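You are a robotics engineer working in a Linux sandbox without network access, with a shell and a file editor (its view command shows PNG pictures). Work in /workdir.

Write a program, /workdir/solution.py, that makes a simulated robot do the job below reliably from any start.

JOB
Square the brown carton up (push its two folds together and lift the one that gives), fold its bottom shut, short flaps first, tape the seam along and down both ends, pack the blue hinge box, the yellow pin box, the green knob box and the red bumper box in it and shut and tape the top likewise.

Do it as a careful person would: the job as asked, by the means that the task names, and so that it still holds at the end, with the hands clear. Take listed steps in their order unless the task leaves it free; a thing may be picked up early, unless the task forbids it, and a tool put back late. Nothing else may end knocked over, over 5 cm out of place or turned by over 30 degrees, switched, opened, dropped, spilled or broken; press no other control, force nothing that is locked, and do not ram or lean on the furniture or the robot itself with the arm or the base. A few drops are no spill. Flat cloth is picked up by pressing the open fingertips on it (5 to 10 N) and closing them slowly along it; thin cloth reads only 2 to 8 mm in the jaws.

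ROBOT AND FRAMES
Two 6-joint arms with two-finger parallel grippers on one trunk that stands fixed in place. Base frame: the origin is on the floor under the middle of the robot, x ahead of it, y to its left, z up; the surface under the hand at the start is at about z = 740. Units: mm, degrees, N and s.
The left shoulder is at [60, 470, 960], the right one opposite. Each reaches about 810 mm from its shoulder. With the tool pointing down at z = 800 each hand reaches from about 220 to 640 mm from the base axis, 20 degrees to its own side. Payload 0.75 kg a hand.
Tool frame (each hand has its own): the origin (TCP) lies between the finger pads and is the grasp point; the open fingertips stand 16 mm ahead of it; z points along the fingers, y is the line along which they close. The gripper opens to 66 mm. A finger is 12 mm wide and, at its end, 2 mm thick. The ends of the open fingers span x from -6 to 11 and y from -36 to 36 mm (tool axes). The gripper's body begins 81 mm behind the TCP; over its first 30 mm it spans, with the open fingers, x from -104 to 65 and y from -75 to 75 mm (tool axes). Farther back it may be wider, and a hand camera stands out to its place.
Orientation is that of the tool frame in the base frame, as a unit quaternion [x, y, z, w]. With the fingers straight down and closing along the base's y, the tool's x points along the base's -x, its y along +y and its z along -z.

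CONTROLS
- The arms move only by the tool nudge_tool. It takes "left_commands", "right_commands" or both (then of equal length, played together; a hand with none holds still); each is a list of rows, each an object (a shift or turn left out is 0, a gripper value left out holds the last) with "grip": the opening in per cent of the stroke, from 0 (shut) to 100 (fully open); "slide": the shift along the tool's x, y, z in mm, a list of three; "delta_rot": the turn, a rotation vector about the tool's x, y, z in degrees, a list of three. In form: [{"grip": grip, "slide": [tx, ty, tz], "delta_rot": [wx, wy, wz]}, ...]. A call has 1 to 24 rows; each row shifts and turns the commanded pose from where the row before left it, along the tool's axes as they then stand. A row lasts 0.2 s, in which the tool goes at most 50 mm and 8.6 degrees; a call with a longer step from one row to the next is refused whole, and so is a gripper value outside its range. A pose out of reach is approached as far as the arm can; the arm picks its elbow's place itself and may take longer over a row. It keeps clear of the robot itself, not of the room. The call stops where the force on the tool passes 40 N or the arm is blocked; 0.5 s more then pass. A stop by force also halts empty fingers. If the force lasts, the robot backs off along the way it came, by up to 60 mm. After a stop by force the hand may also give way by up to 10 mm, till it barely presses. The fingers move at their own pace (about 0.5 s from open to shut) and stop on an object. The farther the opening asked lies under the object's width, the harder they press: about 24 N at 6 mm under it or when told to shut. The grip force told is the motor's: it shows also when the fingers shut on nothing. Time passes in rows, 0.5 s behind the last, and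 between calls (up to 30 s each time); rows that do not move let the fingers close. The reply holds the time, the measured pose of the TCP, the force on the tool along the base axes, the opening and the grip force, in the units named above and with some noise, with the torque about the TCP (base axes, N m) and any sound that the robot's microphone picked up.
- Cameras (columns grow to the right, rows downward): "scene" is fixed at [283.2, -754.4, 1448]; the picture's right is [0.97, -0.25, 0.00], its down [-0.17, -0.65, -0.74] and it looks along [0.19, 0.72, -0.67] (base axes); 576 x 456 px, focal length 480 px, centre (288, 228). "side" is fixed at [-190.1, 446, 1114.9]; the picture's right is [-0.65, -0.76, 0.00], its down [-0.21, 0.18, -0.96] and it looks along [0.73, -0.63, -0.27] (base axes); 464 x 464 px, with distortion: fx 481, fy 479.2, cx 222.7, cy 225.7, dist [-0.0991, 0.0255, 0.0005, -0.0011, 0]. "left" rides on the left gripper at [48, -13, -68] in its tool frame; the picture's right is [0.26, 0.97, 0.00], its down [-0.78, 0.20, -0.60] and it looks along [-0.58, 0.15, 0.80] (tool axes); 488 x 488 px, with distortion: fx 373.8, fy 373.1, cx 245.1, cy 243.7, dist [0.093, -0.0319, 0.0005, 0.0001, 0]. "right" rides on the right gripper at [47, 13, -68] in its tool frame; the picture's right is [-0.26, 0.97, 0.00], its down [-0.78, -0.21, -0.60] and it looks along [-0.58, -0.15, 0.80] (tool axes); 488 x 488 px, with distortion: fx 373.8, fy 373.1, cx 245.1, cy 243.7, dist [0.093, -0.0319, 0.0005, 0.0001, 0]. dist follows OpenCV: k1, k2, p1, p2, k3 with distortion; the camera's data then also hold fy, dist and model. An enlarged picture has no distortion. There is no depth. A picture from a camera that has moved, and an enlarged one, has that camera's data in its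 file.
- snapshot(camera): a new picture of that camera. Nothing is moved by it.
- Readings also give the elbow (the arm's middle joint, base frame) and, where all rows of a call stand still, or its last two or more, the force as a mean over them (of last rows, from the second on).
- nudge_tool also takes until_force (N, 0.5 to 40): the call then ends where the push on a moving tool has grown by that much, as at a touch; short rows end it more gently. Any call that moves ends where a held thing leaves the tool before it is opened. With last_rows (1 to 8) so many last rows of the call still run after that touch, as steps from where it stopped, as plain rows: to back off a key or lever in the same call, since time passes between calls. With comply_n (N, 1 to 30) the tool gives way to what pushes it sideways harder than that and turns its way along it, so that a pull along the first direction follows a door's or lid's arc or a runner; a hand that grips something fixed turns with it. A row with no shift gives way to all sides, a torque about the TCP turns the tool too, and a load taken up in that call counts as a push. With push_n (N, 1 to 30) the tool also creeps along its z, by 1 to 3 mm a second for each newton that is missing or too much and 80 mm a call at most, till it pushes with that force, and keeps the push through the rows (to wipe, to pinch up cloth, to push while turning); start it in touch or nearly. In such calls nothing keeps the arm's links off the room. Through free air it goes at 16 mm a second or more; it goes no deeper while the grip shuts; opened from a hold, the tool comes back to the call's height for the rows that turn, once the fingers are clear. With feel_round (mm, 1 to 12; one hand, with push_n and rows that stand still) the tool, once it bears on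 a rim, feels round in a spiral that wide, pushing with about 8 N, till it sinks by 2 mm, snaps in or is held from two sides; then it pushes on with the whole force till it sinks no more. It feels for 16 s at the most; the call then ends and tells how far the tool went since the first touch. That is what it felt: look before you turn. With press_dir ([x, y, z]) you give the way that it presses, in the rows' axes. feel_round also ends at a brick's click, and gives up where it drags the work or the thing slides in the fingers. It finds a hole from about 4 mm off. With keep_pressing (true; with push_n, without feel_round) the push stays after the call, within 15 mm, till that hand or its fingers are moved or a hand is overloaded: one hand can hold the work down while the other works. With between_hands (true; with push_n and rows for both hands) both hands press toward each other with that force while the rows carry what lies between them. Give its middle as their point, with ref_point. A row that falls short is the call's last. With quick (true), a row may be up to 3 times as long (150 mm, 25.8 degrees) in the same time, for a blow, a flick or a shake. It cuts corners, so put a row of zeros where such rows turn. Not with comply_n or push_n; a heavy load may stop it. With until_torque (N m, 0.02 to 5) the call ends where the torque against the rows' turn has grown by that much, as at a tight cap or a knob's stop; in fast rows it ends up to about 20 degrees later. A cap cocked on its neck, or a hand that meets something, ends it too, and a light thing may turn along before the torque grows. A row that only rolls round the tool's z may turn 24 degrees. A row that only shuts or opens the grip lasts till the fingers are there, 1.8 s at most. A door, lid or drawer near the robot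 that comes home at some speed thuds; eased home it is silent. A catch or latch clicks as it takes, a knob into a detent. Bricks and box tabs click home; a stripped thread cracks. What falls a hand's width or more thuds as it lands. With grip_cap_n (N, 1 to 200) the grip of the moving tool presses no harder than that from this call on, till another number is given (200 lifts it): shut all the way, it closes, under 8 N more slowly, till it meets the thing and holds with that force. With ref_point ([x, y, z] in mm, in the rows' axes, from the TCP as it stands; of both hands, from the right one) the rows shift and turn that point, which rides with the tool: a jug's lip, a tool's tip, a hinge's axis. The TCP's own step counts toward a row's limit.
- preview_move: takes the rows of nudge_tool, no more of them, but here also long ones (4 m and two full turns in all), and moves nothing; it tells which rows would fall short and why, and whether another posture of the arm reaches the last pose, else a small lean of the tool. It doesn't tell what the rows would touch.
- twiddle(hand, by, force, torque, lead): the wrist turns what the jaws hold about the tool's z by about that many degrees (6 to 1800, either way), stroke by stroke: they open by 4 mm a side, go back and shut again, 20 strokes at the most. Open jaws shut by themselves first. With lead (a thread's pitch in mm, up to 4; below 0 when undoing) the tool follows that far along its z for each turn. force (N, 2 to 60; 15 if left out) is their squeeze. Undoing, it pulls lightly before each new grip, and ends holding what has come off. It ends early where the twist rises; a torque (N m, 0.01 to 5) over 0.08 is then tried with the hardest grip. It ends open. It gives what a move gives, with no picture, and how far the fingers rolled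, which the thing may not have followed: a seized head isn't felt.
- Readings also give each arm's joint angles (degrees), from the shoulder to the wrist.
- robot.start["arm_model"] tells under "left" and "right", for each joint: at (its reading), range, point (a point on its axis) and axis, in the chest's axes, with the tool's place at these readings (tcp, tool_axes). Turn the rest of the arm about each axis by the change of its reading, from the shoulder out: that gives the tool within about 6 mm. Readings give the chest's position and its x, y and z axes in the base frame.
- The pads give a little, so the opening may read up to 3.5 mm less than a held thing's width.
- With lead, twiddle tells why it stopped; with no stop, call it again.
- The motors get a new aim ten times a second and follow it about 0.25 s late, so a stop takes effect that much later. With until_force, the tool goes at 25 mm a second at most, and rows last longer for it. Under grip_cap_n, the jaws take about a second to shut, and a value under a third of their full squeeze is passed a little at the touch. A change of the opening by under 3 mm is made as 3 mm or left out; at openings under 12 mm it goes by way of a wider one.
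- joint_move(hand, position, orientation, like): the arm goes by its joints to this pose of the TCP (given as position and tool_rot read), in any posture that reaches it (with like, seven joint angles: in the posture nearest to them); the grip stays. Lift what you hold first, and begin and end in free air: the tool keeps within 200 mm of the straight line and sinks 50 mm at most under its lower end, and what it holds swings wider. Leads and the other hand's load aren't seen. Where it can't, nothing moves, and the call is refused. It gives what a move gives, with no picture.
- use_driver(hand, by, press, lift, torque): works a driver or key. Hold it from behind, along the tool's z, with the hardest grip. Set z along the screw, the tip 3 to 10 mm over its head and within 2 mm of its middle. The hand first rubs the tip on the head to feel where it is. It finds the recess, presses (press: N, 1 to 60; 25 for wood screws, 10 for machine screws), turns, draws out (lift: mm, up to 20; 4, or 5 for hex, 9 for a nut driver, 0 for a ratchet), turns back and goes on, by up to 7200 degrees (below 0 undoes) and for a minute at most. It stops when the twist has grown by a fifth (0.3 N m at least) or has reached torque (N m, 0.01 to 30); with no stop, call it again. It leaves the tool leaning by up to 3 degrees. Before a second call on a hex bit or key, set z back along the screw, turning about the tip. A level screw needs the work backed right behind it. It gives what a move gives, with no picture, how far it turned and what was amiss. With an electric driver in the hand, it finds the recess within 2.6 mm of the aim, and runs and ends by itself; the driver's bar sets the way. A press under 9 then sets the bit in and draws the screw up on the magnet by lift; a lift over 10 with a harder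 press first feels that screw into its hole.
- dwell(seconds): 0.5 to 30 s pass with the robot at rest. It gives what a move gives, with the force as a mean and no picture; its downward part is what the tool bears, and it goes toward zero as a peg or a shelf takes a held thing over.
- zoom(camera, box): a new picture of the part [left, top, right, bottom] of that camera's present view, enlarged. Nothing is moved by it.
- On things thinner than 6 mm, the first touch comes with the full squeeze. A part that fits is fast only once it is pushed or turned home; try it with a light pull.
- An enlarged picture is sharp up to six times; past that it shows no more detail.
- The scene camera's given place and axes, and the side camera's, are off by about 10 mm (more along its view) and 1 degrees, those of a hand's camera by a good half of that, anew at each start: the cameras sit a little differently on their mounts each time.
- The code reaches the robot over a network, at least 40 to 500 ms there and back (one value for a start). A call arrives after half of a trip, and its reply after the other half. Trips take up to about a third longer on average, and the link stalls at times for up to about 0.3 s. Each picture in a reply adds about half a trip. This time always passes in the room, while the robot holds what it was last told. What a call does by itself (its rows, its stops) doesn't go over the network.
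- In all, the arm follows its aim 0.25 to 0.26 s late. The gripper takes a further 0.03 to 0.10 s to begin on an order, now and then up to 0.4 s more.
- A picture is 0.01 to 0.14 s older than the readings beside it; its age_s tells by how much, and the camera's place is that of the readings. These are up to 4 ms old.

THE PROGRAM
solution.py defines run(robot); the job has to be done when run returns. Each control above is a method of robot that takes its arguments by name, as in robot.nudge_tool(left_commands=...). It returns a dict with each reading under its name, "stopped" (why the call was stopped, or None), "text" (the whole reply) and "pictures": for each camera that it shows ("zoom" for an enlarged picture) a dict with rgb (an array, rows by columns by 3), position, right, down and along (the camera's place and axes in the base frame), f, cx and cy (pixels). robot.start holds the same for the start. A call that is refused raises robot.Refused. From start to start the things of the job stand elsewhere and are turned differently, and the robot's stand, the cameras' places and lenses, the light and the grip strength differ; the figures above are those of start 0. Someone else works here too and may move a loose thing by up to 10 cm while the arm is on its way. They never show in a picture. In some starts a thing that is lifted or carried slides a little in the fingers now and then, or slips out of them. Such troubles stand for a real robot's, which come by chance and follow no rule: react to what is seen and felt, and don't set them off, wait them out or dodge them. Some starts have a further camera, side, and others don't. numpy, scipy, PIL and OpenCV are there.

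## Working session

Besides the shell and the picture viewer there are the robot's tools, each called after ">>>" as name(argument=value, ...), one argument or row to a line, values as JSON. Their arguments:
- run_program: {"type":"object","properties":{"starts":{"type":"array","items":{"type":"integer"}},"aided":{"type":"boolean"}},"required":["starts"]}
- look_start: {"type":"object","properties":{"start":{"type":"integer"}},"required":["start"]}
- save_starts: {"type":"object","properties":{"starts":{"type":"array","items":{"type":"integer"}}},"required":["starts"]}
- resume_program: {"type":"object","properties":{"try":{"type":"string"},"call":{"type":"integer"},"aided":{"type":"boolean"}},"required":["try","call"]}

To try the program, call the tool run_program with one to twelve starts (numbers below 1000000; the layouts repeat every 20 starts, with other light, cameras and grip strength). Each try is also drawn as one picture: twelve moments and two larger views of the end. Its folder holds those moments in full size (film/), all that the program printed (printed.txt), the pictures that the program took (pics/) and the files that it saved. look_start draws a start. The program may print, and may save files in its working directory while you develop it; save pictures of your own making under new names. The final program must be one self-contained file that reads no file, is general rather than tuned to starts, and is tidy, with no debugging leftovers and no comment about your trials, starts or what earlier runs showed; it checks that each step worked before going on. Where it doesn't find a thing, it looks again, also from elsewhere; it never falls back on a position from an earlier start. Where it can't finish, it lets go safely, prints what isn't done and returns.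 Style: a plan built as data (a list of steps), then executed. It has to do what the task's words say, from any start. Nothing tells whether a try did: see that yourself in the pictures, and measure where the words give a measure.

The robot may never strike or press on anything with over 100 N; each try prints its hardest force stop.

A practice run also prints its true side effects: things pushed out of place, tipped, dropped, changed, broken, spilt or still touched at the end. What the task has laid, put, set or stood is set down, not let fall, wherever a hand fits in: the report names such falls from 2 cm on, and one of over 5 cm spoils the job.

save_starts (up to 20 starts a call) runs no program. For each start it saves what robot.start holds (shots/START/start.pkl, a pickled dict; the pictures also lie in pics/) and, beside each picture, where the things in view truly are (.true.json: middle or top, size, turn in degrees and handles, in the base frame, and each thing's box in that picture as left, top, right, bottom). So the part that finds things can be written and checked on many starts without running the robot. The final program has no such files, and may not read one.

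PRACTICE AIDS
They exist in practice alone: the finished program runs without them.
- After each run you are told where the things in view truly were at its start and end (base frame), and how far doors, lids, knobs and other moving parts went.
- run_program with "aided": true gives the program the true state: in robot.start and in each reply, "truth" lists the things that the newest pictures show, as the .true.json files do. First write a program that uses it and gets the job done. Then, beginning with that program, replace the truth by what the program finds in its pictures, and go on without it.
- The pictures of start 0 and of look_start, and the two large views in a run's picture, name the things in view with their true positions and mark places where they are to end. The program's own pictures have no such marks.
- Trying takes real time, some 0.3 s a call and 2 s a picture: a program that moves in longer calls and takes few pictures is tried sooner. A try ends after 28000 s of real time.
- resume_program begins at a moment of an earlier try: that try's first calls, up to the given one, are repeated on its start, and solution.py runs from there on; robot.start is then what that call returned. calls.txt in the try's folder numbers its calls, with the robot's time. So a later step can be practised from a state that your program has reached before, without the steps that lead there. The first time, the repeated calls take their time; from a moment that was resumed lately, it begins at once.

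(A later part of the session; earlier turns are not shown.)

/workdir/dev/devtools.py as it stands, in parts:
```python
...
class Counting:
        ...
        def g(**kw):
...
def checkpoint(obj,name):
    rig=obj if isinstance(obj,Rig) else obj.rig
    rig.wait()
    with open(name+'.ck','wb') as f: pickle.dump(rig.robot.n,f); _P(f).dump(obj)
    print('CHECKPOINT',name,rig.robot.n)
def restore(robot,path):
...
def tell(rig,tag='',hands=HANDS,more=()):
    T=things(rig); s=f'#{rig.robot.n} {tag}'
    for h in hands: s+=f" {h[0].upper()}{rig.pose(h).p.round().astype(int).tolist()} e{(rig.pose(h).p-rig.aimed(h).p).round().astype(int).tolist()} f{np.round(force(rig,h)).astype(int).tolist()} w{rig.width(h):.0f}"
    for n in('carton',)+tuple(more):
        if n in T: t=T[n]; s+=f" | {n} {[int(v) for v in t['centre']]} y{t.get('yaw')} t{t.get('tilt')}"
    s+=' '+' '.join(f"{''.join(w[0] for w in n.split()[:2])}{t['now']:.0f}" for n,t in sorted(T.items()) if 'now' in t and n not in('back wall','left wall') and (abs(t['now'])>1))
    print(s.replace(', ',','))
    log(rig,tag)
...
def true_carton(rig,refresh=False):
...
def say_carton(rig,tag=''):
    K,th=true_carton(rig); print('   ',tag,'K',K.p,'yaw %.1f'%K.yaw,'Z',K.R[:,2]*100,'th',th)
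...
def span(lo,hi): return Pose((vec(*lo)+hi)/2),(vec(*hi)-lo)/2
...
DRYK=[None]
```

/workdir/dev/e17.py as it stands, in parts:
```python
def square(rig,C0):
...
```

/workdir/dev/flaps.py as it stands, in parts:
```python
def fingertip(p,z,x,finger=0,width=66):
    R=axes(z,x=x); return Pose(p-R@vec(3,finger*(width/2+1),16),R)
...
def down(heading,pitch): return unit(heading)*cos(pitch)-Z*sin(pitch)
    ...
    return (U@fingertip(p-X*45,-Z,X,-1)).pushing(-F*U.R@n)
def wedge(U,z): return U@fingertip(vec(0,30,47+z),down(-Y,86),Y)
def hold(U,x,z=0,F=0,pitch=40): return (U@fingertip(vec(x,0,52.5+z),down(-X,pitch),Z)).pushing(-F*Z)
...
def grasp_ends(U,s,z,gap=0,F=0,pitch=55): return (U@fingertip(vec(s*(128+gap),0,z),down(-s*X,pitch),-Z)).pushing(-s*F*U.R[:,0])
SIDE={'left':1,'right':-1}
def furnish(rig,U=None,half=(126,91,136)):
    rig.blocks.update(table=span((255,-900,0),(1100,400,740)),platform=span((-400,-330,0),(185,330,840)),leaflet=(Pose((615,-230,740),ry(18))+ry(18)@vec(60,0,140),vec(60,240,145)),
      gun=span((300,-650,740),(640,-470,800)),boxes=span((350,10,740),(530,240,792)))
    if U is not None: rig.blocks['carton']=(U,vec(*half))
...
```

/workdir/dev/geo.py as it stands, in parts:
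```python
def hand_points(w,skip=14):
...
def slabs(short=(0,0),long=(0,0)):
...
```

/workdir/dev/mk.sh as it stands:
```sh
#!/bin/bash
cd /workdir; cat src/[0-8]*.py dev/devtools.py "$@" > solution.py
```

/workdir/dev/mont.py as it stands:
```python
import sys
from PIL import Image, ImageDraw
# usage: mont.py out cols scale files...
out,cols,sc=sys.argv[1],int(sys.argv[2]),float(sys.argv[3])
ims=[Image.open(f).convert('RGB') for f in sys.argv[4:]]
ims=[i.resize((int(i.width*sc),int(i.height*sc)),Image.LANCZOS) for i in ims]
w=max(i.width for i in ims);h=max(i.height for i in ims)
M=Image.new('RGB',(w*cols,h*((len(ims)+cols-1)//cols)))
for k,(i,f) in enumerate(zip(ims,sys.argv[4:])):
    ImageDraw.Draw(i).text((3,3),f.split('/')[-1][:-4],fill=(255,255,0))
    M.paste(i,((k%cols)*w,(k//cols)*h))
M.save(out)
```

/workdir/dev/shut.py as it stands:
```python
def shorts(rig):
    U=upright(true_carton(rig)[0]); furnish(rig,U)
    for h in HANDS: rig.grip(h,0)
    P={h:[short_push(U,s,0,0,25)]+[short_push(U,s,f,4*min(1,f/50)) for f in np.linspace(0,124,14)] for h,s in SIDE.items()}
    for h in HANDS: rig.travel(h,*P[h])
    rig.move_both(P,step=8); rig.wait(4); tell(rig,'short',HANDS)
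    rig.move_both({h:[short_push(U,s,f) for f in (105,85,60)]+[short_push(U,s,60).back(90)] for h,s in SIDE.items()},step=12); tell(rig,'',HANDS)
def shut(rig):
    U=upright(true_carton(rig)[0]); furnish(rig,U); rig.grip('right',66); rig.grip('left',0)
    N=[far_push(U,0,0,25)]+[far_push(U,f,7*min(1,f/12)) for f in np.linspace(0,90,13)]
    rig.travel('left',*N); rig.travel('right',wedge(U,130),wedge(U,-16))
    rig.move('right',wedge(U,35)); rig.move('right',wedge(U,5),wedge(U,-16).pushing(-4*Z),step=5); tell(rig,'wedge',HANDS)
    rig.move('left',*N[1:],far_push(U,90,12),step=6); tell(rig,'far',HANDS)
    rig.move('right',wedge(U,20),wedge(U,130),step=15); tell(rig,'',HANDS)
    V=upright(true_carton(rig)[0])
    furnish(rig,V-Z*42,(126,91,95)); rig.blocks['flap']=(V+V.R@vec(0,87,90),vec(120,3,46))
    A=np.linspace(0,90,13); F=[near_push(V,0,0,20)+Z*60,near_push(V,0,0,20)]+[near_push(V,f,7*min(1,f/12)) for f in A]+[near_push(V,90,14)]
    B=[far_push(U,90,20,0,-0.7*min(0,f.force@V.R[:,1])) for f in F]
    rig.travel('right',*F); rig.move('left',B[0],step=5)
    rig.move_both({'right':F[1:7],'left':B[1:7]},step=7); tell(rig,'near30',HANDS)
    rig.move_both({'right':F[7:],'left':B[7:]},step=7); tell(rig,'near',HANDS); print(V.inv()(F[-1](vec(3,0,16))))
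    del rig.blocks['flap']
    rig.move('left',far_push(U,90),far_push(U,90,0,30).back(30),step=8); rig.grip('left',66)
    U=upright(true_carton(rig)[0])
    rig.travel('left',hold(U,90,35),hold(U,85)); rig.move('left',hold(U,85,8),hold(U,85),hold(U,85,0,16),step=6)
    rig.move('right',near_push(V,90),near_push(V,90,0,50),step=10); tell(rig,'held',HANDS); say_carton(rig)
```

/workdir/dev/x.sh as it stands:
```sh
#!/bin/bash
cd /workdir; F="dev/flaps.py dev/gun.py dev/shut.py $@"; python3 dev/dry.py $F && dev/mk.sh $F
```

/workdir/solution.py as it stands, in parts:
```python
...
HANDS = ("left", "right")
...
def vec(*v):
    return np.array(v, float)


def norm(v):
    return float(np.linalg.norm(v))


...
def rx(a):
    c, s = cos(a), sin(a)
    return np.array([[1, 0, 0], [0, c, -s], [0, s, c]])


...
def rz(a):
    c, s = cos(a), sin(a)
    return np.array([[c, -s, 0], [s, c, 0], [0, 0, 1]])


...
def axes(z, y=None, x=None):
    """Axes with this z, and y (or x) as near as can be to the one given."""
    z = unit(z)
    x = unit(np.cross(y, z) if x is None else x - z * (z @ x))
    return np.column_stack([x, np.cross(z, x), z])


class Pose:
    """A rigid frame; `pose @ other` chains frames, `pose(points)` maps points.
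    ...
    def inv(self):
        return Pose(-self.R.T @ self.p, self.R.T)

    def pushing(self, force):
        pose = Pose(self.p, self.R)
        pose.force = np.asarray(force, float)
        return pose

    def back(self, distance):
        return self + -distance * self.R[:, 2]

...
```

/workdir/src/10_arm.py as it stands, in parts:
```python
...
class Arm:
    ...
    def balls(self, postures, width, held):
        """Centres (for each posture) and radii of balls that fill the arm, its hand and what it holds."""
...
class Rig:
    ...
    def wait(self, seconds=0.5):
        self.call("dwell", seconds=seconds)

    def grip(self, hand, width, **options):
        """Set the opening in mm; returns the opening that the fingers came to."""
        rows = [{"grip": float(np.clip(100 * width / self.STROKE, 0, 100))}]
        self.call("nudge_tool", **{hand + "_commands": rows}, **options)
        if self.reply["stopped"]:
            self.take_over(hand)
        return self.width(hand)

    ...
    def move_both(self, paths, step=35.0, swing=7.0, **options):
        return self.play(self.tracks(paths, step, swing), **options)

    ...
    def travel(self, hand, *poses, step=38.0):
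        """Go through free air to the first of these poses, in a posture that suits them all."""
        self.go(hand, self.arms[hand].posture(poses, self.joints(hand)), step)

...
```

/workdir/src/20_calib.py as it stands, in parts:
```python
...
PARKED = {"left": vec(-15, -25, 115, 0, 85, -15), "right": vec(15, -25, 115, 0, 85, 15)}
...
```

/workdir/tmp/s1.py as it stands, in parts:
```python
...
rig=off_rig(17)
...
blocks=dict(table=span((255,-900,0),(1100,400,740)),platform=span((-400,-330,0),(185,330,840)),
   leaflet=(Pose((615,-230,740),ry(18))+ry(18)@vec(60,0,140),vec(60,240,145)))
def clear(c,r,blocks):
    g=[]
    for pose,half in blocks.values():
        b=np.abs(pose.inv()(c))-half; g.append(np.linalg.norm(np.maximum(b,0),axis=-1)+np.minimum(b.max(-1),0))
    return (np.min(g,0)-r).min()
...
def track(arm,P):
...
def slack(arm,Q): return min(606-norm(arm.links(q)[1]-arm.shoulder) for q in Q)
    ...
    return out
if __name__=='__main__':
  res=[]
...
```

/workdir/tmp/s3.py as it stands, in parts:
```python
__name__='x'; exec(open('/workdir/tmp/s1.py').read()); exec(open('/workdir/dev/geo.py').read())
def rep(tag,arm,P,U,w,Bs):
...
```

```bash
cd /workdir
cat > tmp/s2.py <<'E'
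exec(open('/workdir/tmp/s1.py').read().split("if __name__")[0])
for zc in (876,800):
  for xc,yc in((380,-160),(380,-200),(400,-120)):
    out=[]
    for th in (100,110,120,130,140):
        U=Pose((xc,yc,zc),rz(th)); row=[]
        for arm,s in((R,-1),(L,1)):
            for p in range(0,70,5):
                P=grasp_ends(U,s,0,0,0,p); q,m=track(arm,[P])
                if m>3:
                    c,r=arm.balls(q,66,[]); row.append((p,round(clear(c,r,blocks)))); break
            else: row.append(None)
        out.append((th,row))
    print(zc,xc,yc,str(out).replace(' ',''))
E
python3 tmp/s2.py; python3 tmp/s1.py | head -14
```

```text
876 380 -160 [(100,[(0,68),(0,68)]),(110,[(0,68),(0,46)]),(120,[(0,67),(0,9)]),(130,[(0,20),(0,-2)]),(140,[(15,3),(0,-11)])]
876 380 -200 [(100,[(0,68),(0,68)]),(110,[(0,68),(0,46)]),(120,[(0,68),(0,9)]),(130,[(0,20),(0,-2)]),(140,[(20,13),(0,-11)])]
876 400 -120 [(100,[(0,68),(0,68)]),(110,[(0,68),(0,64)]),(120,[(0,48),(0,22)]),(130,[(5,8),(0,3)]),(140,[(35,29),(0,-6)])]
800 380 -160 [(100,[(0,-8),(0,-8)]),(110,[(0,-8),(0,-8)]),(120,[(0,-8),(0,-16)]),(130,[(15,18),(0,-62)]),(140,[(30,12),(0,-75)])]
800 380 -200 [(100,[(0,-8),(0,-8)]),(110,[(0,-8),(0,-8)]),(120,[(0,-8),(0,-18)]),(130,[(15,18),(0,-62)]),(140,[(25,0),(0,-75)])]
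800 400 -120 [(100,[(0,-8),(0,-8)]),(110,[(0,-8),(0,-8)]),(120,[(5,1),(0,-8)]),(130,[(20,9),(0,-42)]),(140,[(40,18),(0,-73)])]
(32,150,370,-60,-45,[(31,41,44,47,169,(39,-20,70,30,39,108)),(23,75,16,32,181,(39,-20,70,30,39,113))])
(32,150,370,-110,-45,[(40,52,44,47,121,(39,-20,70,30,39,76)),(31,88,16,33,132,(39,-20,70,30,39,81))])
(32,150,370,-160,-45,[(42,60,44,50,74,(39,-20,70,30,39,42)),(37,95,16,36,83,(39,-20,70,30,39,47))])
(32,140,370,-110,-45,[(27,62,67,44,147,(39,-20,70,30,39,35)),(20,75,16,28,159,(39,-20,70,30,39,40))])
(32,140,370,-160,-45,[(36,101,67,44,101,(38,30,70,30,38,52)),(28,124,16,29,111,(38,30,70,30,38,56))])
(32,140,370,-210,-45,[(36,102,67,47,53,(37,80,70,30,37,65)),(35,141,16,33,63,(37,80,70,30,37,70))])
(32,130,400,-160,-45,[(25,52,67,43,109,(37,80,70,30,37,36)),(18,65,16,27,119,(37,80,70,30,37,41))])
(32,130,370,-160,-45,[(24,49,83,43,119,(37,80,70,30,37,58)),(17,62,16,27,130,(37,80,70,30,37,63))])
(32,130,370,-210,-45,[(30,97,83,43,73,(36,80,70,30,37,24)),(26,112,16,28,83,(37,80,70,30,37,29))])
(28,130,430,-160,-45,[(25,53,39,44,97,(19,80,70,30,37,13)),(18,66,14,28,107,(16,80,70,45,18,10))])
(26,140,400,-110,-45,[(28,66,39,45,138,(38,30,70,30,38,62)),(21,80,13,30,149,(38,30,70,30,38,67))])
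(26,140,400,-160,-45,[(37,76,39,46,92,(38,30,70,30,38,30)),(29,113,13,31,102,(38,30,70,30,38,35))])
(26,140,400,-210,-45,[(40,76,39,48,45,(37,80,70,30,37,45)),(36,113,13,34,55,(37,80,70,30,37,50))])
(25,150,370,-210,-45,[(40,62,44,52,25,(38,30,70,30,38,53)),(43,98,16,40,34,(38,30,70,30,38,58))])
```

```bash
cd /workdir && cat dev/e16.py; grep -n "K \[" runs/027_start17/printed.txt | head; cat > dev/clamp.py <<'E'
def clamp(K,s,at,roll,pitch,gap=0,F=0,width=66):
    """hand on the end wall at x=s*123.5; roll 0 = camera toward -z of K; pitch about the finger line."""
    R=rx(roll)@axes(down(-s*X,pitch),x=-Z)
    edge=3-5*np.clip(pitch/12,-1,1)
    return (K@Pose(vec(s*(123.5+gap),*at)-R@vec(edge,0,16),R)).pushing(-s*F*K.R[:,0])
E
cat > tmp/s3.py <<'E'
exec(open('/workdir/tmp/s1.py').read().split("if __name__")[0]); exec(open('/workdir/dev/clamp.py').read())
blocks['boxes']=span((330,0,740),(550,260,792)); blocks['gun']=span((300,-650,740),(640,-470,800))
def best(arm,s,path,ats,lims=(30,0,0,0,0,30)):
    res=[]
    for roll in range(-180,180,15):
      for at in ats:
        for p0,p1,pm in itertools.product((-25,-12,0,12,25),(-25,-12,0,12,25),(0,)):
            ps=np.interp(np.arange(len(path)),(1,2,len(path)-3,len(path)-2),(p0,pm,pm,p1))
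            P=[clamp(K,s,at,roll,p) for K,p in zip(path,ps)]
            P=[P[0].back(25)]+P+[P[-1].back(25)]
            Q,m=track(arm,P)
            if m<3: continue
            c,r=arm.balls(Q,66,[]); cl=clear(c,r,blocks); sing=np.abs(Q[:,4]).min()
            res.append((round(min(m*2,cl*1.5,sing*2,slack(arm,Q),40)-0.3*(abs(p0)+abs(p1))),roll,at,p0,p1,'m',round(m),'cl',round(cl),'sing',round(sing),'sl',round(slack(arm,Q))))
    return sorted(res,key=lambda r:-r[0])[:3]
if __name__=='__main__':
  for yaw,mid in((130,100),(130,115),(125,100)):
    for d in(1,-1):
        A=Pose((395,-195,876),rz(yaw)); B=Pose((400,-215,795),rz(yaw)@rx(180*d))
        path=[A,A+Z*30]+[Pose((400,-200,930),rz(mid)@rx(d*a)) for a in(0,45,90,135,180)]+[B+Z*50,B]
        print('flip',yaw,mid,d)
        for arm,s in((L,1),(R,-1)): print('  ',arm.name,str(best(arm,s,path,[(0,-8)])[:2]).replace(' ','').replace("'",''))
E
time python3 tmp/s3.py
```

```text
def square(rig,C0):
    U=C0.R[:,1]
    def frame(th): return C0-U*np.interp(th,(25,70),(0,100))
    A=lambda th,C:C(vec(0,-120-170*cos(th),3.5+170*sin(th)))
    R=lambda th,C:chisel(A(th,C),U,70)
    Ls=[];Rs=[]
    for th in(2,2.1,4,7,10,15,20,25,32,40,48,55,62,70,80,90,97):
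        C=frame(th); F=np.interp(th,(2,2.1,10,25,50),(4,18,18,10,7)); f=F*unit(C(vec(0,120,3.5))-A(th,C))-Z*np.interp(th,(70,90),(0,3))
        Ls.append(chisel(C(vec(0,121,1.5)),-U,np.interp(th,(40,70),(66,42)),2).pushing(-(f@U)*U-2*Z)); Rs.append(R(th,C).pushing(f))
    rig.move_both({'left':Ls,'right':Rs},step=6); tell(rig)
    L=rig.aimed('left')
    rig.move('right',R(97,C).pushing(-8*Z+2*U))
    rig.move('left',L+U*10,L+U*40+Z*60,L+U*150+Z*150)
    rig.move('right',*[R(th,C).pushing(-np.interp(th,(97,125),(8,5))*Z+np.interp(th,(97,125),(2,0))*U) for th in np.linspace(97,134,9)],step=10); tell(rig)
    rig.move('right',*[R(th,C).pushing(-np.interp(th,(88,135),(0,5))*Z) for th in np.linspace(134,88,10)],R(88,C)+Z*10-U*30,R(88,C)+Z*60-U*100,step=10); tell(rig)
def clamp(K,side,at,pitch,gap,force,camera):
    inward=-side*X; R=axes(inward*cos(pitch)+camera*Z*-sin(pitch)*-1,x=camera*Z)
    return (K@tip(side*X*(123.5+gap)+at,R)).pushing(K.R@inward*force)
def run(robot):
    rig=restore(robot,'019_start17/a')
    square(rig,Pose((383,-160,740),rz(-1)))
    K,th=true_carton(rig,True); say_carton(rig)
    S={'left':1,'right':-1}; at=vec(0,22,0)
    rig.grip('left',66)
    rig.swing({h:rig.arms[h].joints(clamp(K,s,at,0,40,0,1)+Z*80,rig.joints(h)) for h,s in S.items()}); print([rig.joints(h) for h in HANDS])
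    rig.move_both({h:[clamp(K,s,at,0,25,0,1)] for h,s in S.items()})
    rig.move_both({h:[clamp(K,s,at,0,0,0,1),clamp(K,s,at,0,0,6,1)] for h,s in S.items()},step=6); tell(rig); say_carton(rig)
    goal=Pose((385,-170,740+136),np.column_stack([Y,X,-Z]))
    path=[K+Z*40]+[Pose((K+Z*85).toward(goal+Z*35,a).p,K.toward(goal,a).R) for a in(0.2,0.5,0.8,1)]+[goal+Z*8]
    rig.move_both({h:[clamp(k,s,at,0,0,6,1) for k in path] for h,s in S.items()},step=15,swing=5); tell(rig); say_carton(rig)
    rig.move_both({h:[clamp(goal-Z*1,s,at,0,0,6,1),clamp(goal,s,at,0,0,0,1),clamp(goal,s,at,0,30,0,1)] for h,s in S.items()},step=4); tell(rig); say_carton(rig)
    shot(rig,'scene','s1',(400,-200,880),300)
    checkpoint(rig,'a')
5:     K [ 384.8 -266.   828.6] yaw 88.5 Z [100.   -2.6   0.1] th 89.7
8:     K [ 385.  -267.4  828.8] yaw 88.4 Z [100.   -2.8  -0. ] th 89.8
10:     K [ 384.2 -172.9  886.5] yaw 91.2 Z [  3.3  -0.6 -99.9] th 88.2
12:     K [ 386.6 -172.4  876.3] yaw 90.9 Z [   0.1    0.  -100. ] th 88.4
flip 130 100 1
   left [(-27,-105,(0,-8),-25,25,m,15,cl,-8,sing,48,sl,152),(-29,-120,(0,-8),-25,25,m,18,cl,-9,sing,39,sl,156)]
   right [(-29,120,(0,-8),-25,25,m,12,cl,-10,sing,96,sl,97),(-33,120,(0,-8),-12,25,m,10,cl,-15,sing,96,sl,62)]
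flip 130 100 -1
   left [(-27,-105,(0,-8),-25,25,m,10,cl,-8,sing,48,sl,152),(-29,-120,(0,-8),-25,25,m,7,cl,-9,sing,39,sl,156)]
   right [(2,165,(0,-8),-25,25,m,11,cl,12,sing,99,sl,62),(-1,-180,(0,-8),-25,25,m,7,cl,9,sing,101,sl,43)]
flip 130 115 1
   left [(-27,-105,(0,-8),-25,25,m,15,cl,-8,sing,48,sl,152),(-29,-120,(0,-8),-25,25,m,18,cl,-9,sing,39,sl,156)]
   right [(-29,120,(0,-8),-25,25,m,9,cl,-10,sing,96,sl,97),(-33,120,(0,-8),-12,25,m,9,cl,-15,sing,96,sl,62)]
flip 130 115 -1
   left [(-38,165,(0,-8),0,25,m,7,cl,-21,sing,32,sl,131),(-44,165,(0,-8),-12,25,m,7,cl,-22,sing,32,sl,131)]
   right [(6,165,(0,-8),-25,25,m,11,cl,17,sing,99,sl,62),(-1,-180,(0,-8),-25,25,m,7,cl,10,sing,105,sl,43)]
flip 125 100 1
   left [(-22,-120,(0,-8),-25,12,m,15,cl,-7,sing,40,sl,157),(-29,-105,(0,-8),-25,12,m,14,cl,-12,sing,49,sl,154)]
   right [(-9,165,(0,-8),-25,25,m,3,cl,12,sing,95,sl,86),(-34,120,(0,-8),0,25,m,5,cl,-18,sing,92,sl,52)]
flip 125 100 -1
   left [(-27,30,(0,-8),0,-25,m,22,cl,-13,sing,27,sl,158),(-31,30,(0,-8),12,-25,m,22,cl,-13,sing,27,sl,158)]
   right [(2,165,(0,-8),-25,25,m,15,cl,12,sing,95,sl,86),(-1,-180,(0,-8),-25,25,m,12,cl,9,sing,100,sl,66)]
real	0m45.902s
user	0m45.805s
sys	0m0.072s
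```

```bash
cd /workdir && cat > tmp/s3.py <<'E'
exec(open('/workdir/tmp/s1.py').read().split("if __name__")[0]); exec(open('/workdir/dev/clamp.py').read())
from multiprocessing import Pool
blocks['boxes']=span((330,0,740),(550,260,792)); blocks['gun']=span((300,-650,740),(640,-470,800))
def best(job):
    tag,hand,path,ats,P0,P1,PM=job; arm=rig.arms[hand]; s=arm.side; res=[]
    for roll in range(-180,180,15):
      for at in ats:
        for p0,p1,pm in itertools.product(P0,P1,PM):
            ps=np.interp(np.arange(len(path)),(1,2,len(path)-3,len(path)-2),(p0,pm,pm,p1))
            P=[clamp(K,s,at,roll,p) for K,p in zip(path,ps)]
            P=[P[0].back(25)]+P+[P[-1].back(25)]
            Q,m=track(arm,P)
            if m<3: continue
            c,r=arm.balls(Q,66,[]); cl=clear(c,r,blocks); sing=np.abs(Q[:,4]).min()
            res.append((round(min(m*2,cl*1.5,sing*2,slack(arm,Q),40)-0.15*(abs(p0)+abs(p1)+abs(pm))),roll,at,p0,pm,p1,'m',round(m),'cl',round(cl),'sing',round(sing),'sl',round(slack(arm,Q))))
    return f'{tag} {hand} '+str(sorted(res,key=lambda r:-r[0])[:2]).replace(' ','').replace("'",'')
if __name__=='__main__':
  jobs=[]; PP=(-30,-15,0,15,30)
  for yaw in(130,):
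    A=Pose((384,-266,828.6),rz(88.5)@rx(-90)); B=Pose((395,-195,876),rz(yaw))
    path=[A,A+Z*40]+[Pose((390,-266+71*a,915),rz(90+b)@rx(-90+90*a)) for a,b in((0.1,0),(0.5,5),(0.9,15))]+[B+Z*30,B]
    jobs+=[(f'up {yaw}',h,path,[(-22,0),(0,0)],PP,PP,(-15,0,15)) for h in HANDS]
  for yaw,mid in((130,100),(130,115)):
    for d in(1,-1):
        A=Pose((395,-195,876),rz(yaw)); B=Pose((400,-215,795),rz(yaw)@rx(180*d))
        path=[A,A+Z*40]+[Pose((400,-200,940),rz(mid)@rx(d*a)) for a in(0,45,90,135,180)]+[B+Z*60,B]
        jobs+=[(f'flip {yaw} {mid} {d}',h,path,[(0,-25)],PP,PP,(0,)) for h in HANDS]
  print(*Pool().map(best,jobs),sep='\n')
E
nproc; time python3 tmp/s3.py
```

```text
2
up 130 left [(30,30,(-22,0),30,0,15,m,20,cl,25,sing,25,sl,94),(28,30,(-22,0),30,15,15,m,20,cl,25,sing,25,sl,114)]
up 130 right [(23,-90,(-22,0),-30,0,30,m,18,cl,22,sing,73,sl,122),(23,-75,(-22,0),-30,0,30,m,22,cl,21,sing,79,sl,123)]
flip 130 100 1 left [(-21,-150,(0,-25),-30,0,15,m,21,cl,-10,sing,17,sl,158),(-21,-135,(0,-25),-30,0,15,m,20,cl,-9,sing,26,sl,160)]
flip 130 100 1 right [(-5,0,(0,-25),15,0,-30,m,7,cl,1,sing,101,sl,40),(-7,-15,(0,-25),15,0,-30,m,9,cl,0,sing,96,sl,51)]
flip 130 100 -1 left [(-23,-135,(0,-25),-30,0,30,m,10,cl,-9,sing,24,sl,153),(-26,75,(0,-25),15,0,-30,m,18,cl,-13,sing,46,sl,155)]
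flip 130 100 -1 right [(1,150,(0,-25),-30,0,30,m,5,cl,12,sing,91,sl,95),(0,165,(0,-25),-30,0,15,m,4,cl,5,sing,96,sl,42)]
flip 130 115 1 left [(-21,-150,(0,-25),-30,0,15,m,21,cl,-10,sing,17,sl,158),(-21,-135,(0,-25),-30,0,15,m,20,cl,-9,sing,26,sl,160)]
flip 130 115 1 right [(-5,0,(0,-25),15,0,-30,m,7,cl,1,sing,102,sl,40),(-7,-15,(0,-25),15,0,-30,m,9,cl,0,sing,96,sl,51)]
flip 130 115 -1 left [(-26,75,(0,-25),15,0,-30,m,18,cl,-13,sing,46,sl,155),(-26,90,(0,-25),15,0,-30,m,14,cl,-13,sing,47,sl,148)]
flip 130 115 -1 right [(9,165,(0,-25),-30,0,30,m,13,cl,12,sing,96,sl,75),(2,165,(0,-25),-30,0,15,m,4,cl,12,sing,96,sl,42)]
real	0m37.845s
user	1m5.771s
sys	0m0.061s
```

```bash
cd /workdir && python3 - <<'E'
s=open('tmp/s3.py').read().split("if __name__")[0]
s+='''if __name__=='__main__':
  jobs=[]; PP=(-30,-15,0,15,30)
  for yaw,x,y in((130,400,-215),(125,410,-215),(130,420,-200)):
    A=Pose((384,-240,828.6),rz(92)@rx(90)); B=Pose((x,y,794),rz(yaw))
    path=[A,A+Z*40]+[Pose((395,-230,890),rz(90+b)@rx(90-90*a)) for a,b in((0.1,0),(0.5,5),(0.9,15))]+[B+Z*50,B]
    jobs+=[(f'up2 {yaw} {x}',h,path,[(15,28)],PP,(-38,-25,25,38),(-15,0,15)) for h in HANDS]
  print(*Pool().map(best,jobs),sep='\\n')
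'''
open('tmp/s4.py','w').write(s)
E
time python3 tmp/s4.py
```

```text
  File "/workdir/tmp/s4.py", line 1
    exec(open('/workdir/tmp/s1.py').read().split("if __name__=='__main__':
                                                 ^
SyntaxError: unterminated string literal (detected at line 1)

real	0m0.028s
user	0m0.026s
sys	0m0.000s
```

```bash
cd /workdir && python3 - <<'E'
s=open('tmp/s3.py').read().rsplit("if __name__",1)[0]
s+='''if __name__=='__main__':
  jobs=[]; PP=(-30,-15,0,15,30)
  for yaw,x,y in((130,400,-215),(125,410,-215),(130,420,-200)):
    A=Pose((384,-240,828.6),rz(92)@rx(90)); B=Pose((x,y,794),rz(yaw))
    path=[A,A+Z*40]+[Pose((395,-230,890),rz(90+b)@rx(90-90*a)) for a,b in((0.1,0),(0.5,5),(0.9,15))]+[B+Z*50,B]
    jobs+=[(f'up2 {yaw} {x}',h,path,[(15,28)],PP,(-38,-25,25,38),(-15,0,15)) for h in HANDS]
  print(*Pool().map(best,jobs),sep='\\n')
'''
open('tmp/s4.py','w').write(s)
E
time python3 tmp/s4.py
```

```text
up2 130 400 left [(8,45,(15,28),-30,0,38,m,17,cl,12,sing,20,sl,92),(7,75,(15,28),-30,0,25,m,8,cl,11,sing,24,sl,92)]
up2 130 400 right [(1,-45,(15,28),30,15,38,m,7,cl,12,sing,81,sl,147),(1,135,(15,28),-30,0,-38,m,19,cl,7,sing,81,sl,144)]
up2 125 410 left [(2,-150,(15,28),30,0,-38,m,18,cl,8,sing,13,sl,96),(1,45,(15,28),-30,0,38,m,17,cl,8,sing,20,sl,92)]
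up2 125 410 right [(1,-45,(15,28),30,15,38,m,7,cl,10,sing,78,sl,147),(0,135,(15,28),-30,0,-38,m,19,cl,7,sing,78,sl,149)]
up2 130 420 left [(2,-150,(15,28),30,0,-38,m,18,cl,8,sing,9,sl,96),(0,-150,(15,28),30,-15,-38,m,9,cl,8,sing,9,sl,56)]
up2 130 420 right [(3,135,(15,28),-30,-15,-38,m,23,cl,10,sing,81,sl,126),(1,-45,(15,28),30,15,38,m,7,cl,13,sing,81,sl,131)]
real	0m23.818s
user	0m45.181s
sys	0m0.097s
```

```bash
cd /workdir && grep -n "def wedge" -A2 dev/e2[0-3].py | cut -c1-260; cat > tmp/w1.py <<'E'
exec(open('/workdir/dev/off.py').read()); exec(open('/workdir/dev/flaps.py').read()); exec(open('/workdir/dev/geo.py').read())
import itertools
U=Pose(); res=[]
for w,y0,pitch,cam in itertools.product((66,58,52),range(8,70,4),range(60,112,4),(1,-1)):
    d=(36.4-w/2-2)/0.445; zt=40-d
    P=U@fingertip(vec(0,y0,zt),down(-Y,pitch),cam*(Y if pitch>45 else Z))
    c=P(hand_points(w,0)); g=[]
    B={**{f'far{a}':slabs(long=(0,a))['l-1'] for a in range(0,91,6)},'near':slabs()['l1'],'nw':slabs()['lw1']}
    for k,(pose,half) in B.items():
        b=np.abs(pose.inv()(c))-half; g.append(((np.linalg.norm(np.maximum(b,0),axis=-1)+np.minimum(b.max(-1),0)).min(),k))
    top=c[c[:,2]<139]; over=85-top[:,1].max()
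    res.append((round(min(min(g)[0],over),1),w,y0,pitch,cam,min(g)[1],round(over)))
for w in(66,58,52): print(*sorted([r for r in res if r[1]==w],reverse=True)[:4],sep='\n')
E
python3 tmp/w1.py
```

```text
dev/e21.py:13:def wedge(U,z): return U@fingertip(vec(0,-35,47+z),down(Y,83),Y)
dev/e21.py-14-def far_push(U,phi,F=0,gap=0):
dev/e21.py-15-    p,n=on_flap(-Y,phi,np.interp(phi,(0,90),(66,53)),gap)
--
dev/e22.py:13:def wedge(U,z): return U@fingertip(vec(0,-35,47+z),down(Y,83),Y)
dev/e22.py-14-def far_push(U,phi,F=0,gap=0):
dev/e22.py-15-    p,n=on_flap(-Y,phi,np.interp(phi,(0,90),(66,53)),gap)
--
dev/e23.py:13:def wedge(U,z): return U@fingertip(vec(0,-35,47+z),down(Y,83),Y)
dev/e23.py-14-def far_push(U,phi,F=0,gap=0):
dev/e23.py-15-    p,n=on_flap(-Y,phi,np.interp(phi,(0,90),(66,53)),gap)
(np.float64(13.2), 66, 28, 84, -1, 'near', 13)
(np.float64(12.7), 66, 20, 80, -1, 'far78', 14)
(np.float64(11.7), 66, 36, 88, -1, 'far42', 13)
(np.float64(11.2), 66, 24, 84, -1, 'far36', 17)
(np.float64(9.1), 58, 32, 84, -1, 'near', 9)
(np.float64(8.0), 58, 40, 88, -1, 'far48', 8)
(np.float64(6.8), 58, 28, 84, -1, 'far42', 13)
(np.float64(6.6), 58, 48, 92, -1, 'near', 7)
(np.float64(4.3), 52, 44, 88, -1, 'near', 4)
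(np.float64(3.5), 52, 40, 88, -1, 'far48', 8)
(np.float64(2.6), 52, 52, 92, -1, 'near', 3)
(np.float64(2.6), 52, 44, 92, -1, 'far48', 11)
```

```bash
cd /workdir && python3 - <<'E'
s=open('dev/e17.py').read().split('def clamp')[0]
s+='''
def carry(rig,path,at,hold,F=6):
    """hold: hand -> (roll, pitches along the path)"""
    P={h:[clamp(K,SIDE[h],at,r,p,0,F) for K,p in zip(path,ps)] for h,(r,ps) in hold.items()}
    A={h:clamp(path[0],SIDE[h],at,r,ps[0],25) for h,(r,ps) in hold.items()}
    B={h:clamp(path[-1],SIDE[h],at,r,ps[-1],25) for h,(r,ps) in hold.items()}
    for h in HANDS: rig.grip(h,66); rig.travel(h,A[h],*P[h],B[h])
    tell(rig,'ready',HANDS)
    rig.move_both({h:[P[h][0].pushing(0*Z),P[h][0]] for h in HANDS},step=6); say_carton(rig)
    rig.move_both({h:P[h][1:-2] for h in HANDS},step=15,swing=5); tell(rig,'air',HANDS); say_carton(rig,str(path[-3].p))
    rig.move_both({h:P[h][-2:-1] for h in HANDS},step=15,swing=5); say_carton(rig,str(path[-2].p))
    rig.move_both({h:[P[h][-1],P[h][-1].pushing(0*Z),B[h]] for h in HANDS},step=4); tell(rig,'put',HANDS); say_carton(rig)
def run(robot):
    rig=restore(robot,'019_start17/a')
    if 'dry' in globals(): A=Pose((384,-266,828.6),rz(88.5)@rx(-90)); rig.aim['right']=PARKED['right']; rig.aim['left']=PARKED['left']; rig.wait()
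    else:
        square(rig,Pose((383,-160,740),rz(-1)))
        K,th=true_carton(rig,True); A=K@Pose(R=rx(180))
    checkpoint(rig,'q')
    furnish(rig,A,(126,91,136)); B=Pose((390,-190,876),rz(135))
    path=[A,A+Z*40]+[Pose((390,-266+76*a,915),rz(90+b)@rx(-90+90*a)) for a,b in((0.1,0),(0.5,5),(0.9,15))]+[B+Z*15,B]
    carry(rig,path,(-22,0),{'left':(30,(15,15,0,0,0,15,15)),'right':(-80,(-15,-15,0,0,0,30,30))})
    DRYK[0]=B; checkpoint(rig,'u')
    shorts(rig); say_carton(rig); checkpoint(rig,'s')
    shut(rig)
    checkpoint(rig,'a')
'''
open('dev/e31.py','w').write(s)
s=open('dev/flaps.py').read()
s=s.replace("def wedge(U,z): return U@fingertip(vec(0,30,47+z),down(-Y,86),Y)","def wedge(U,z,tw=10): return U@fingertip(vec(0,31,47+z),down(-Y,84),rz(tw)@-Y)")
open('dev/flaps.py','w').write(s)
s=open('dev/shut.py').read()
s=s.replace("furnish(rig,U); rig.grip('right',66); rig.grip('left',0)","furnish(rig,U); rig.grip('right',58); rig.grip('left',0)")
s=s.replace("wedge(U,-16).pushing(-4*Z)","wedge(U,-19).pushing(-5*Z)")
s=s.replace("rig.travel('right',*F);","rig.grip('right',66); rig.travel('right',*F);")
open('dev/shut.py','w').write(s)
E
sed -i 's#dev/shut.py \$@#dev/shut.py dev/clamp.py $@#' dev/x.sh; dev/x.sh dev/e31.py
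```

```text
ready l[-53, 52, 86, 37, -46, 37] m19 c5 s2 r[-26, 36, 117, 60, 88, 34] m24 c-24 s87
air l[-52, 39, 101, 29, -55, -39] m16 c8 s39 r[-7, 41, 98, 73, 104, 130] m23 c-24 s86
put l[-73, 35, 111, -29, -46, -15] m32 c10 s41 r[-2, 54, 75, 75, 100, 147] m16 c46 s98
short l[-69, 51, 42, 13, 61, 152] m19 c12 s1 r[19, 30, 81, 25, 83, 57] m5 c47 s83
 l[-73, 27, 65, 22, 54, 144] m20 c99 s50 r[10, 37, 48, 35, 115, 64] m12 c99 s85
wedge l[-43, 38, 60, 127, -55, 75] m29 c99 s1 r[40, 9, 106, 1, 59, 164] m5 c93 s59
far l[-55, 45, 54, 142, -50, 58] m25 c32 s50
 r[40, 3, 85, 1, 86, 164] m5 c29 s61
near30 l[-55, 45, 54, 142, -50, 58] m25 c99 s50 r[33, 12, 86, 0, 82, 78] m13 c-11 s80
near l[-55, 45, 54, 142, -50, 58] m25 c63 s50 r[34, 18, 87, 0, 74, 79] m45 c6 s74
[-45.   -0.3  52.6]
held l[-73, 36, 75, 44, 31, 122] m25 c30 s0 r[34, 16, 81, 0, 83, 79] m44 c83 s74
```

```bash
cd /workdir && sed -i "s/(-80,(-15,-15,0,0,0,30,30))/(-80,(-30,-30,-15,0,0,30,30))/" dev/e31.py && dev/x.sh dev/e31.py | head -3
```

```text
ready l[-53, 52, 86, 37, -46, 37] m19 c5 s2 r[-22, 27, 118, 53, 79, 42] m39 c21 s79
air l[-52, 39, 101, 29, -55, -39] m16 c8 s39 r[-7, 41, 98, 73, 104, 130] m23 c21 s77
put l[-73, 35, 111, -29, -46, -15] m32 c10 s41 r[-2, 54, 75, 75, 100, 147] m16 c46 s98
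```

>>> resume_program(
  try="019_start17",
  call=17,
  aided=true,
)

```text
start 17: the program crashed; ended at 104 s after 29 calls; force stops 0; side effects: none; picture: runs/048_start17/film.png
truly, at the start (base frame, mm): brown carton middle [440.0, -150.0, 742.0], turned -90.0 degrees; blue hinge box middle [395.0, 180.0, 769.0], turned -90.0 degrees; brown carton inside top [395.0, -150.0, 828.0], turned -90.0 degrees; yellow pin box middle [395.0, 65.0, 764.0], turned -90.0 degrees; green knob box middle [485.0, 180.0, 769.0], turned -90.0 degrees; red bumper box middle [485.0, 65.0, 761.0], turned -90.0 degrees; spares board middle [440.0, 125.0, 744.0], turned -90.0 degrees; brown carton left bottom flap middle [350.0, -115.0, 749.0], turned to 0.0 degrees (shut 90.0, open 0.0); brown carton front bottom flap middle [346.0, -150.0, 742.0], turned to 0.0 degrees (shut 90.0, open 0.0); brown carton left wall middle [440.0, -115.0, 749.0], turned to 2.0 degrees (shut 90.0, open 0.0); brown carton back bottom flap middle [346.0, -320.0, 752.0], turned to 0.0 degrees (shut 90.0, open 0.0); brown carton back wall middle [440.0, -320.0, 752.0], turned to 178.0 degrees (shut 90.0, open 0.0); brown carton right bottom flap middle [350.0, -355.0, 745.0], turned to -0.0 degrees (shut 90.0, open 0.0); brown carton left top flap middle [530.0, -115.0, 749.0], turned to 0.0 degrees (shut 90.0, open 0.0); brown carton front top flap middle [534.0, -150.0, 742.0], turned to 0.0 degrees (shut 90.0, open 0.0); brown carton right wall middle [440.0, -355.0, 745.0], turned to 2.0 degrees (shut 90.0, open 0.0)
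truly, at the end (base frame, mm): brown carton middle [392.0, -204.0, 742.0], turned -70.0 degrees; blue hinge box middle [395.0, 180.0, 769.0], turned -90.0 degrees; brown carton inside top [350.0, -220.0, 828.0], turned -70.0 degrees; yellow pin box middle [395.0, 65.0, 764.0], turned -90.0 degrees; green knob box middle [485.0, 180.0, 769.0], turned -90.0 degrees; red bumper box middle [485.0, 65.0, 761.0], turned -90.0 degrees; brown carton left wall middle [348.0, -86.0, 828.0], turned to 92.9 degrees (shut 90.0, open 0.0); brown carton right wall middle [433.0, -314.0, 829.0], turned to 92.9 degrees (shut 90.0, open 0.0); brown carton left top flap middle [432.0, -55.0, 829.0], turned to 1.3 degrees (shut 90.0, open 0.0); brown carton left bottom flap middle [264.0, -118.0, 829.0], turned to 0.4 degrees (shut 90.0, open 0.0); brown carton right top flap middle [517.0, -282.0, 828.0], turned to 0.1 degrees (shut 90.0, open 0.0); brown carton right bottom flap middle [349.0, -346.0, 828.0], turned to 0.0 degrees (shut 90.0, open 0.0); brown carton back wall middle [389.0, -196.0, 915.0], turned to 87.1 degrees (shut 90.0, open 0.0); brown carton back top flap middle [477.0, -163.0, 916.0], turned to -1.0 degrees (shut 90.0, open 0.0); brown carton back bottom flap middle [301.0, -229.0, 915.0], turned to 0.2 degrees (shut 90.0, open 0.0); red tape gun middle [470.0, -550.0, 769.0], turned 10.0 degrees
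truly, parts that move: brown carton left bottom flap turns from 90 (shut) to 0 (open) degrees: 0 at the start, 0 to 0.4 on the way, 0.4 at the end; brown carton front bottom flap turns from 90 (shut) to 0 (open) degrees: 0 at the start, 0 to 0 on the way, 0 at the end; brown carton left wall turns from 90 (shut) to 0 (open) degrees: 2 at the start, 2 to 135 on the way, 92.9 at the end; brown carton back bottom flap turns from 90 (shut) to 0 (open) degrees: 0 at the start, 0 to 0.2 on the way, 0.2 at the end; brown carton back wall turns from 90 (shut) to 0 (open) degrees: 178 at the start, 45 to 178 on the way, 87.1 at the end; brown carton right bottom flap turns from 90 (shut) to 0 (open) degrees: -0 at the start, -0 to -0 on the way, 0 at the end; brown carton left top flap turns from 90 (shut) to 0 (open) degrees: 0 at the start, 0 to 4.2 on the way, 1.3 at the end; brown carton front top flap turns from 90 (shut) to 0 (open) degrees: 0 at the start, 0 to 7.6 on the way, 1.1 at the end
#20  R e[1,2,-1] f[3,6,-9] w66.0 | [383,-268,744] y-92.0 t1 
#23  R e[2,-3,0] f[3,4,-9] w66.0 | [384,-267,742] y-92.0 t0 
#24  R e[2,-3,-1] f[2,3,-6] w66.0 | [384,-267,742] y-92.0 t0 
#26  R e[2,1,3] f[2,0,-1] w66.0 | [384,-267,742] y-92.0 t0 
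CHECKPOINT q 29
#35 ready L e[-1,-4,4] f[-2,5,3] w65.9 R e[-1,1,-1] f[-1,-1,3] w66.0 | [384,-267,742] y-92.0 t0 
     K [ 383.7 -268.5  828.9] yaw 87.6 Z [99.9 -4.1 -0. ] th 90.4
#37 air L e[-7,-5,-3] f[0,0,0] w65.8 R e[-4,10,3] f[-2,0,0] w65.7 | [384,-259,781] y-88.0 t18 
    [ 390.  -197.6  915. ] K [ 386.3 -220.7  858.7] yaw 91.8 Z [99.7  4.8 -5.5] th 135.0
    [ 390. -190.  891.] K [ 395.2 -212.1  867. ] yaw 115.5 Z [ 69.9  33.5 -63.1] th 135.0
#39 put L e[-1,-1,-2] f[4,-8,0] w65.9 R e[0,0,3] f[0,0,-1] w66.0 | [392,-204,742] y-70.0 t0 
     K [ 390.  -198.5  828.3] yaw 110.5 Z [93.6 35.1  0.2] th 94.0
CHECKPOINT u 40
Traceback (most recent call last):
  File "solution.py", line 925, in run
    shorts(rig); say_carton(rig); checkpoint(rig,'s')
    ~~~~~~^^^^^
  File "solution.py", line 860, in shorts
    rig.move_both(P,step=8); rig.wait(4); tell(rig,'short',HANDS)
    ~~~~~~~~~~~~~^^^^^^^^^^
  File "solution.py", line 402, in move_both
    return self.play(self.tracks(paths, step, swing), **options)
                     ~~~~~~~~~~~^^^^^^^^^^^^^^^^^^^^
  File "solution.py", line 392, in tracks
    raise Failed(f"the {hand} hand cannot reach {poses[hand].p.round()}")
<run_path>.Failed: the left hand cannot reach [ 362. -123.  867.]
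```

```bash
cd /workdir && ls runs/048_start17/film; cat runs/048_start17/calls.txt | tail -14 | cut -c1-150; python3 dev/mont.py tmp/a.png 4 0.6 $(ls runs/048_start17/film/* | tail -8)
```

```text
00_0s.png
01_7s.png
02_19s.png
03_24s.png
04_38s.png
05_47s.png
06_60s.png
07_67s.png
08_84s.png
09_89s.png
10_104s.png
11_104s.png
33 70.6 s nudge_tool
34 74.6 s nudge_tool
35 76.1 s nudge_tool
36 78.2 s nudge_tool
37 83.6 s nudge_tool
38 85.8 s nudge_tool
39 89.1 s nudge_tool
40 90.3 s dwell
41 91.8 s nudge_tool
42 93.2 s nudge_tool
43 95.8 s nudge_tool
44 99.0 s nudge_tool
45 100.8 s nudge_tool
46 104.1 s nudge_tool
```

View /workdir/tmp/a.png

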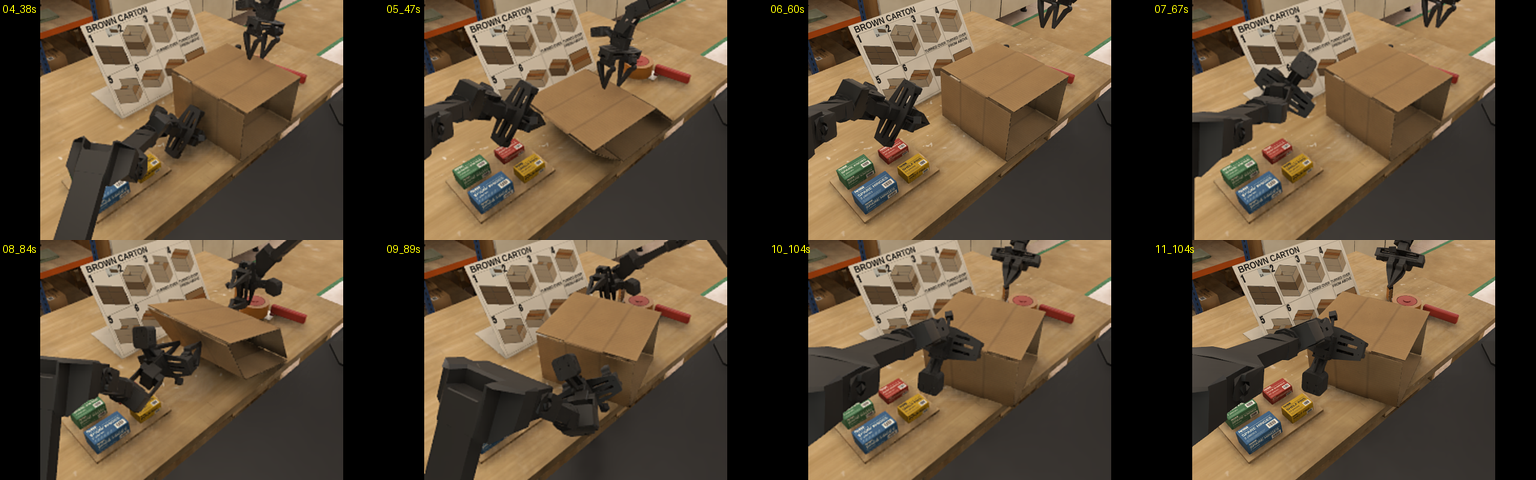

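```bash
cd /workdir && cat > dev/e32.py <<'E'
def run(robot):
    rig=restore(robot,'048_start17/q'); rig.grip('left',66); first=True
    for p,F in((0,6),(0,3),(0,10),(15,6),(15,10),(30,6),(30,10),(45,10)):
        A=true_carton(rig,True)[0]@Pose(R=rx(180)); furnish(rig,A,(126,91,136))
        if 'dry' in globals(): A=Pose((384,-266,828.6),rz(88.5)@rx(-90))
        c=lambda h,K,gap=0,F=0: clamp(K,SIDE[h],(-22,0),0 if h=='left' else 180,-p if h=='left' else p,gap,F)
        if first:
            for h in HANDS: rig.travel(h,c(h,A,25),c(h,A+Z*50))
            first=False
        rig.move_both({h:[c(h,A,25)] for h in HANDS})
        rig.move_both({h:[c(h,A),c(h,A,0,F)] for h in HANDS},step=6)
        rig.move_both({h:[c(h,A+Z*40,0,F)] for h in HANDS},step=10); rig.wait(2); tell(rig,f'p{p} F{F}',HANDS); say_carton(rig)
        rig.move_both({h:[c(h,A,0,F),c(h,A),c(h,A,25)] for h in HANDS},step=6)
E
dev/x.sh dev/e32.py
```

```text
p0 F6 l[-50, 56, 73, -126, 54, -129] m9 c-9 s40 r[-23, 36, 120, 70, 98, -68] m26 c-31 s81
p0 F3 l[-50, 56, 73, -126, 54, -129] m9 c-9 s54 r[-23, 36, 120, 70, 98, -68] m26 c-31 s97
p0 F10 l[-50, 56, 73, -126, 54, -129] m9 c-9 s54 r[-23, 36, 120, 70, 98, -68] m26 c-31 s97Traceback (most recent call last):
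  File "/workdir/dev/dry.py", line 34, in <module>
    run(dry)
    ~~~^^^^^
  File "dev/e32.py", line 11, in run
    r=dict(s.rig.reply); r['stopped']=None
  File "/workdir/src/10_arm.py", line 268, in move_both
    return self.play(self.tracks(paths, step, swing), **options)
                     ~~~~~~~~~~~^^^^^^^^^^^^^^^^^^^^
  File "/workdir/src/10_arm.py", line 258, in tracks
    raise Failed(f"the {hand} hand cannot reach {poses[hand].p.round()}")
Failed: the left hand cannot reach [ 384. -125.  851.]
```

```bash
cd /workdir && sed -i "s/(-22,0),0 if h=='left' else 180,-p if h=='left' else p/(-35,0),0 if h=='left' else 180,p if h=='left' else -p/" dev/e32.py && dev/x.sh dev/e32.py 2>&1 | cut -c1-130
```

```text
p0 F6 l[-50, 54, 73, -125, 53, -131] m11 c-1 s40 r[-23, 34, 121, 70, 99, -66] m28 c-18 s81
p0 F3 l[-50, 54, 73, -125, 53, -131] m11 c-1 s53 r[-23, 34, 121, 70, 99, -66] m28 c-18 s97
p0 F10 l[-50, 54, 73, -125, 53, -131] m11 c-1 s53 r[-23, 34, 121, 70, 99, -66] m28 c-18 s97
p15 F6 l[-55, 50, 82, -150, 47, -112] m11 c-1 s47 r[-26, 30, 131, 81, 93, -72] m28 c-18 s92
p15 F10 l[-55, 50, 82, -150, 47, -112] m15 c0 s47 r[-26, 30, 131, 81, 93, -72] m31 c-18 s92
Traceback (most recent call last):
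  File "/workdir/dev/dry.py", line 34, in <module>
    run(dry)
    ~~~^^^^^
  File "dev/e32.py", line 10, in run
    def any(s,**kw):
        ^^^^^^^^^^^^
  File "/workdir/src/10_arm.py", line 268, in move_both
    return self.play(self.tracks(paths, step, swing), **options)
                     ~~~~~~~~~~~^^^^^^^^^^^^^^^^^^^^
  File "/workdir/src/10_arm.py", line 258, in tracks
    raise Failed(f"the {hand} hand cannot reach {poses[hand].p.round()}")
Failed: the left hand cannot reach [ 382. -103.  864.]
```

```bash
cd /workdir && sed -i "s/rig.travel(h,c(h,A,25),c(h,A+Z\*50))/rig.travel(h,c(h,A,25),c(h,A+Z*50),clamp(A,SIDE[h],(-35,0),0 if h=='left' else 180,45*SIDE[h]))/; s/,(45,10))/)/" dev/e32.py && dev/x.sh dev/e32.py 2>&1 | cut -c1-130 | tail -4
```

```text
p15 F6 l[-55, 50, 82, 30, -47, 68] m11 c-1 s47 r[-26, 30, 131, 81, 93, -72] m28 c-18 s92
p15 F10 l[-55, 50, 82, 30, -47, 68] m15 c0 s47 r[-26, 30, 131, 81, 93, -72] m31 c-18 s92
p30 F6 l[-62, 49, 86, 0, -44, 90] m15 c0 s44 r[-27, 27, 143, 95, 89, -80] m31 c-18 s89
p30 F10 l[-62, 49, 86, 0, -44, 90] m16 c9 s44 r[-27, 27, 143, 95, 89, -80] m33 c-18 s89
```

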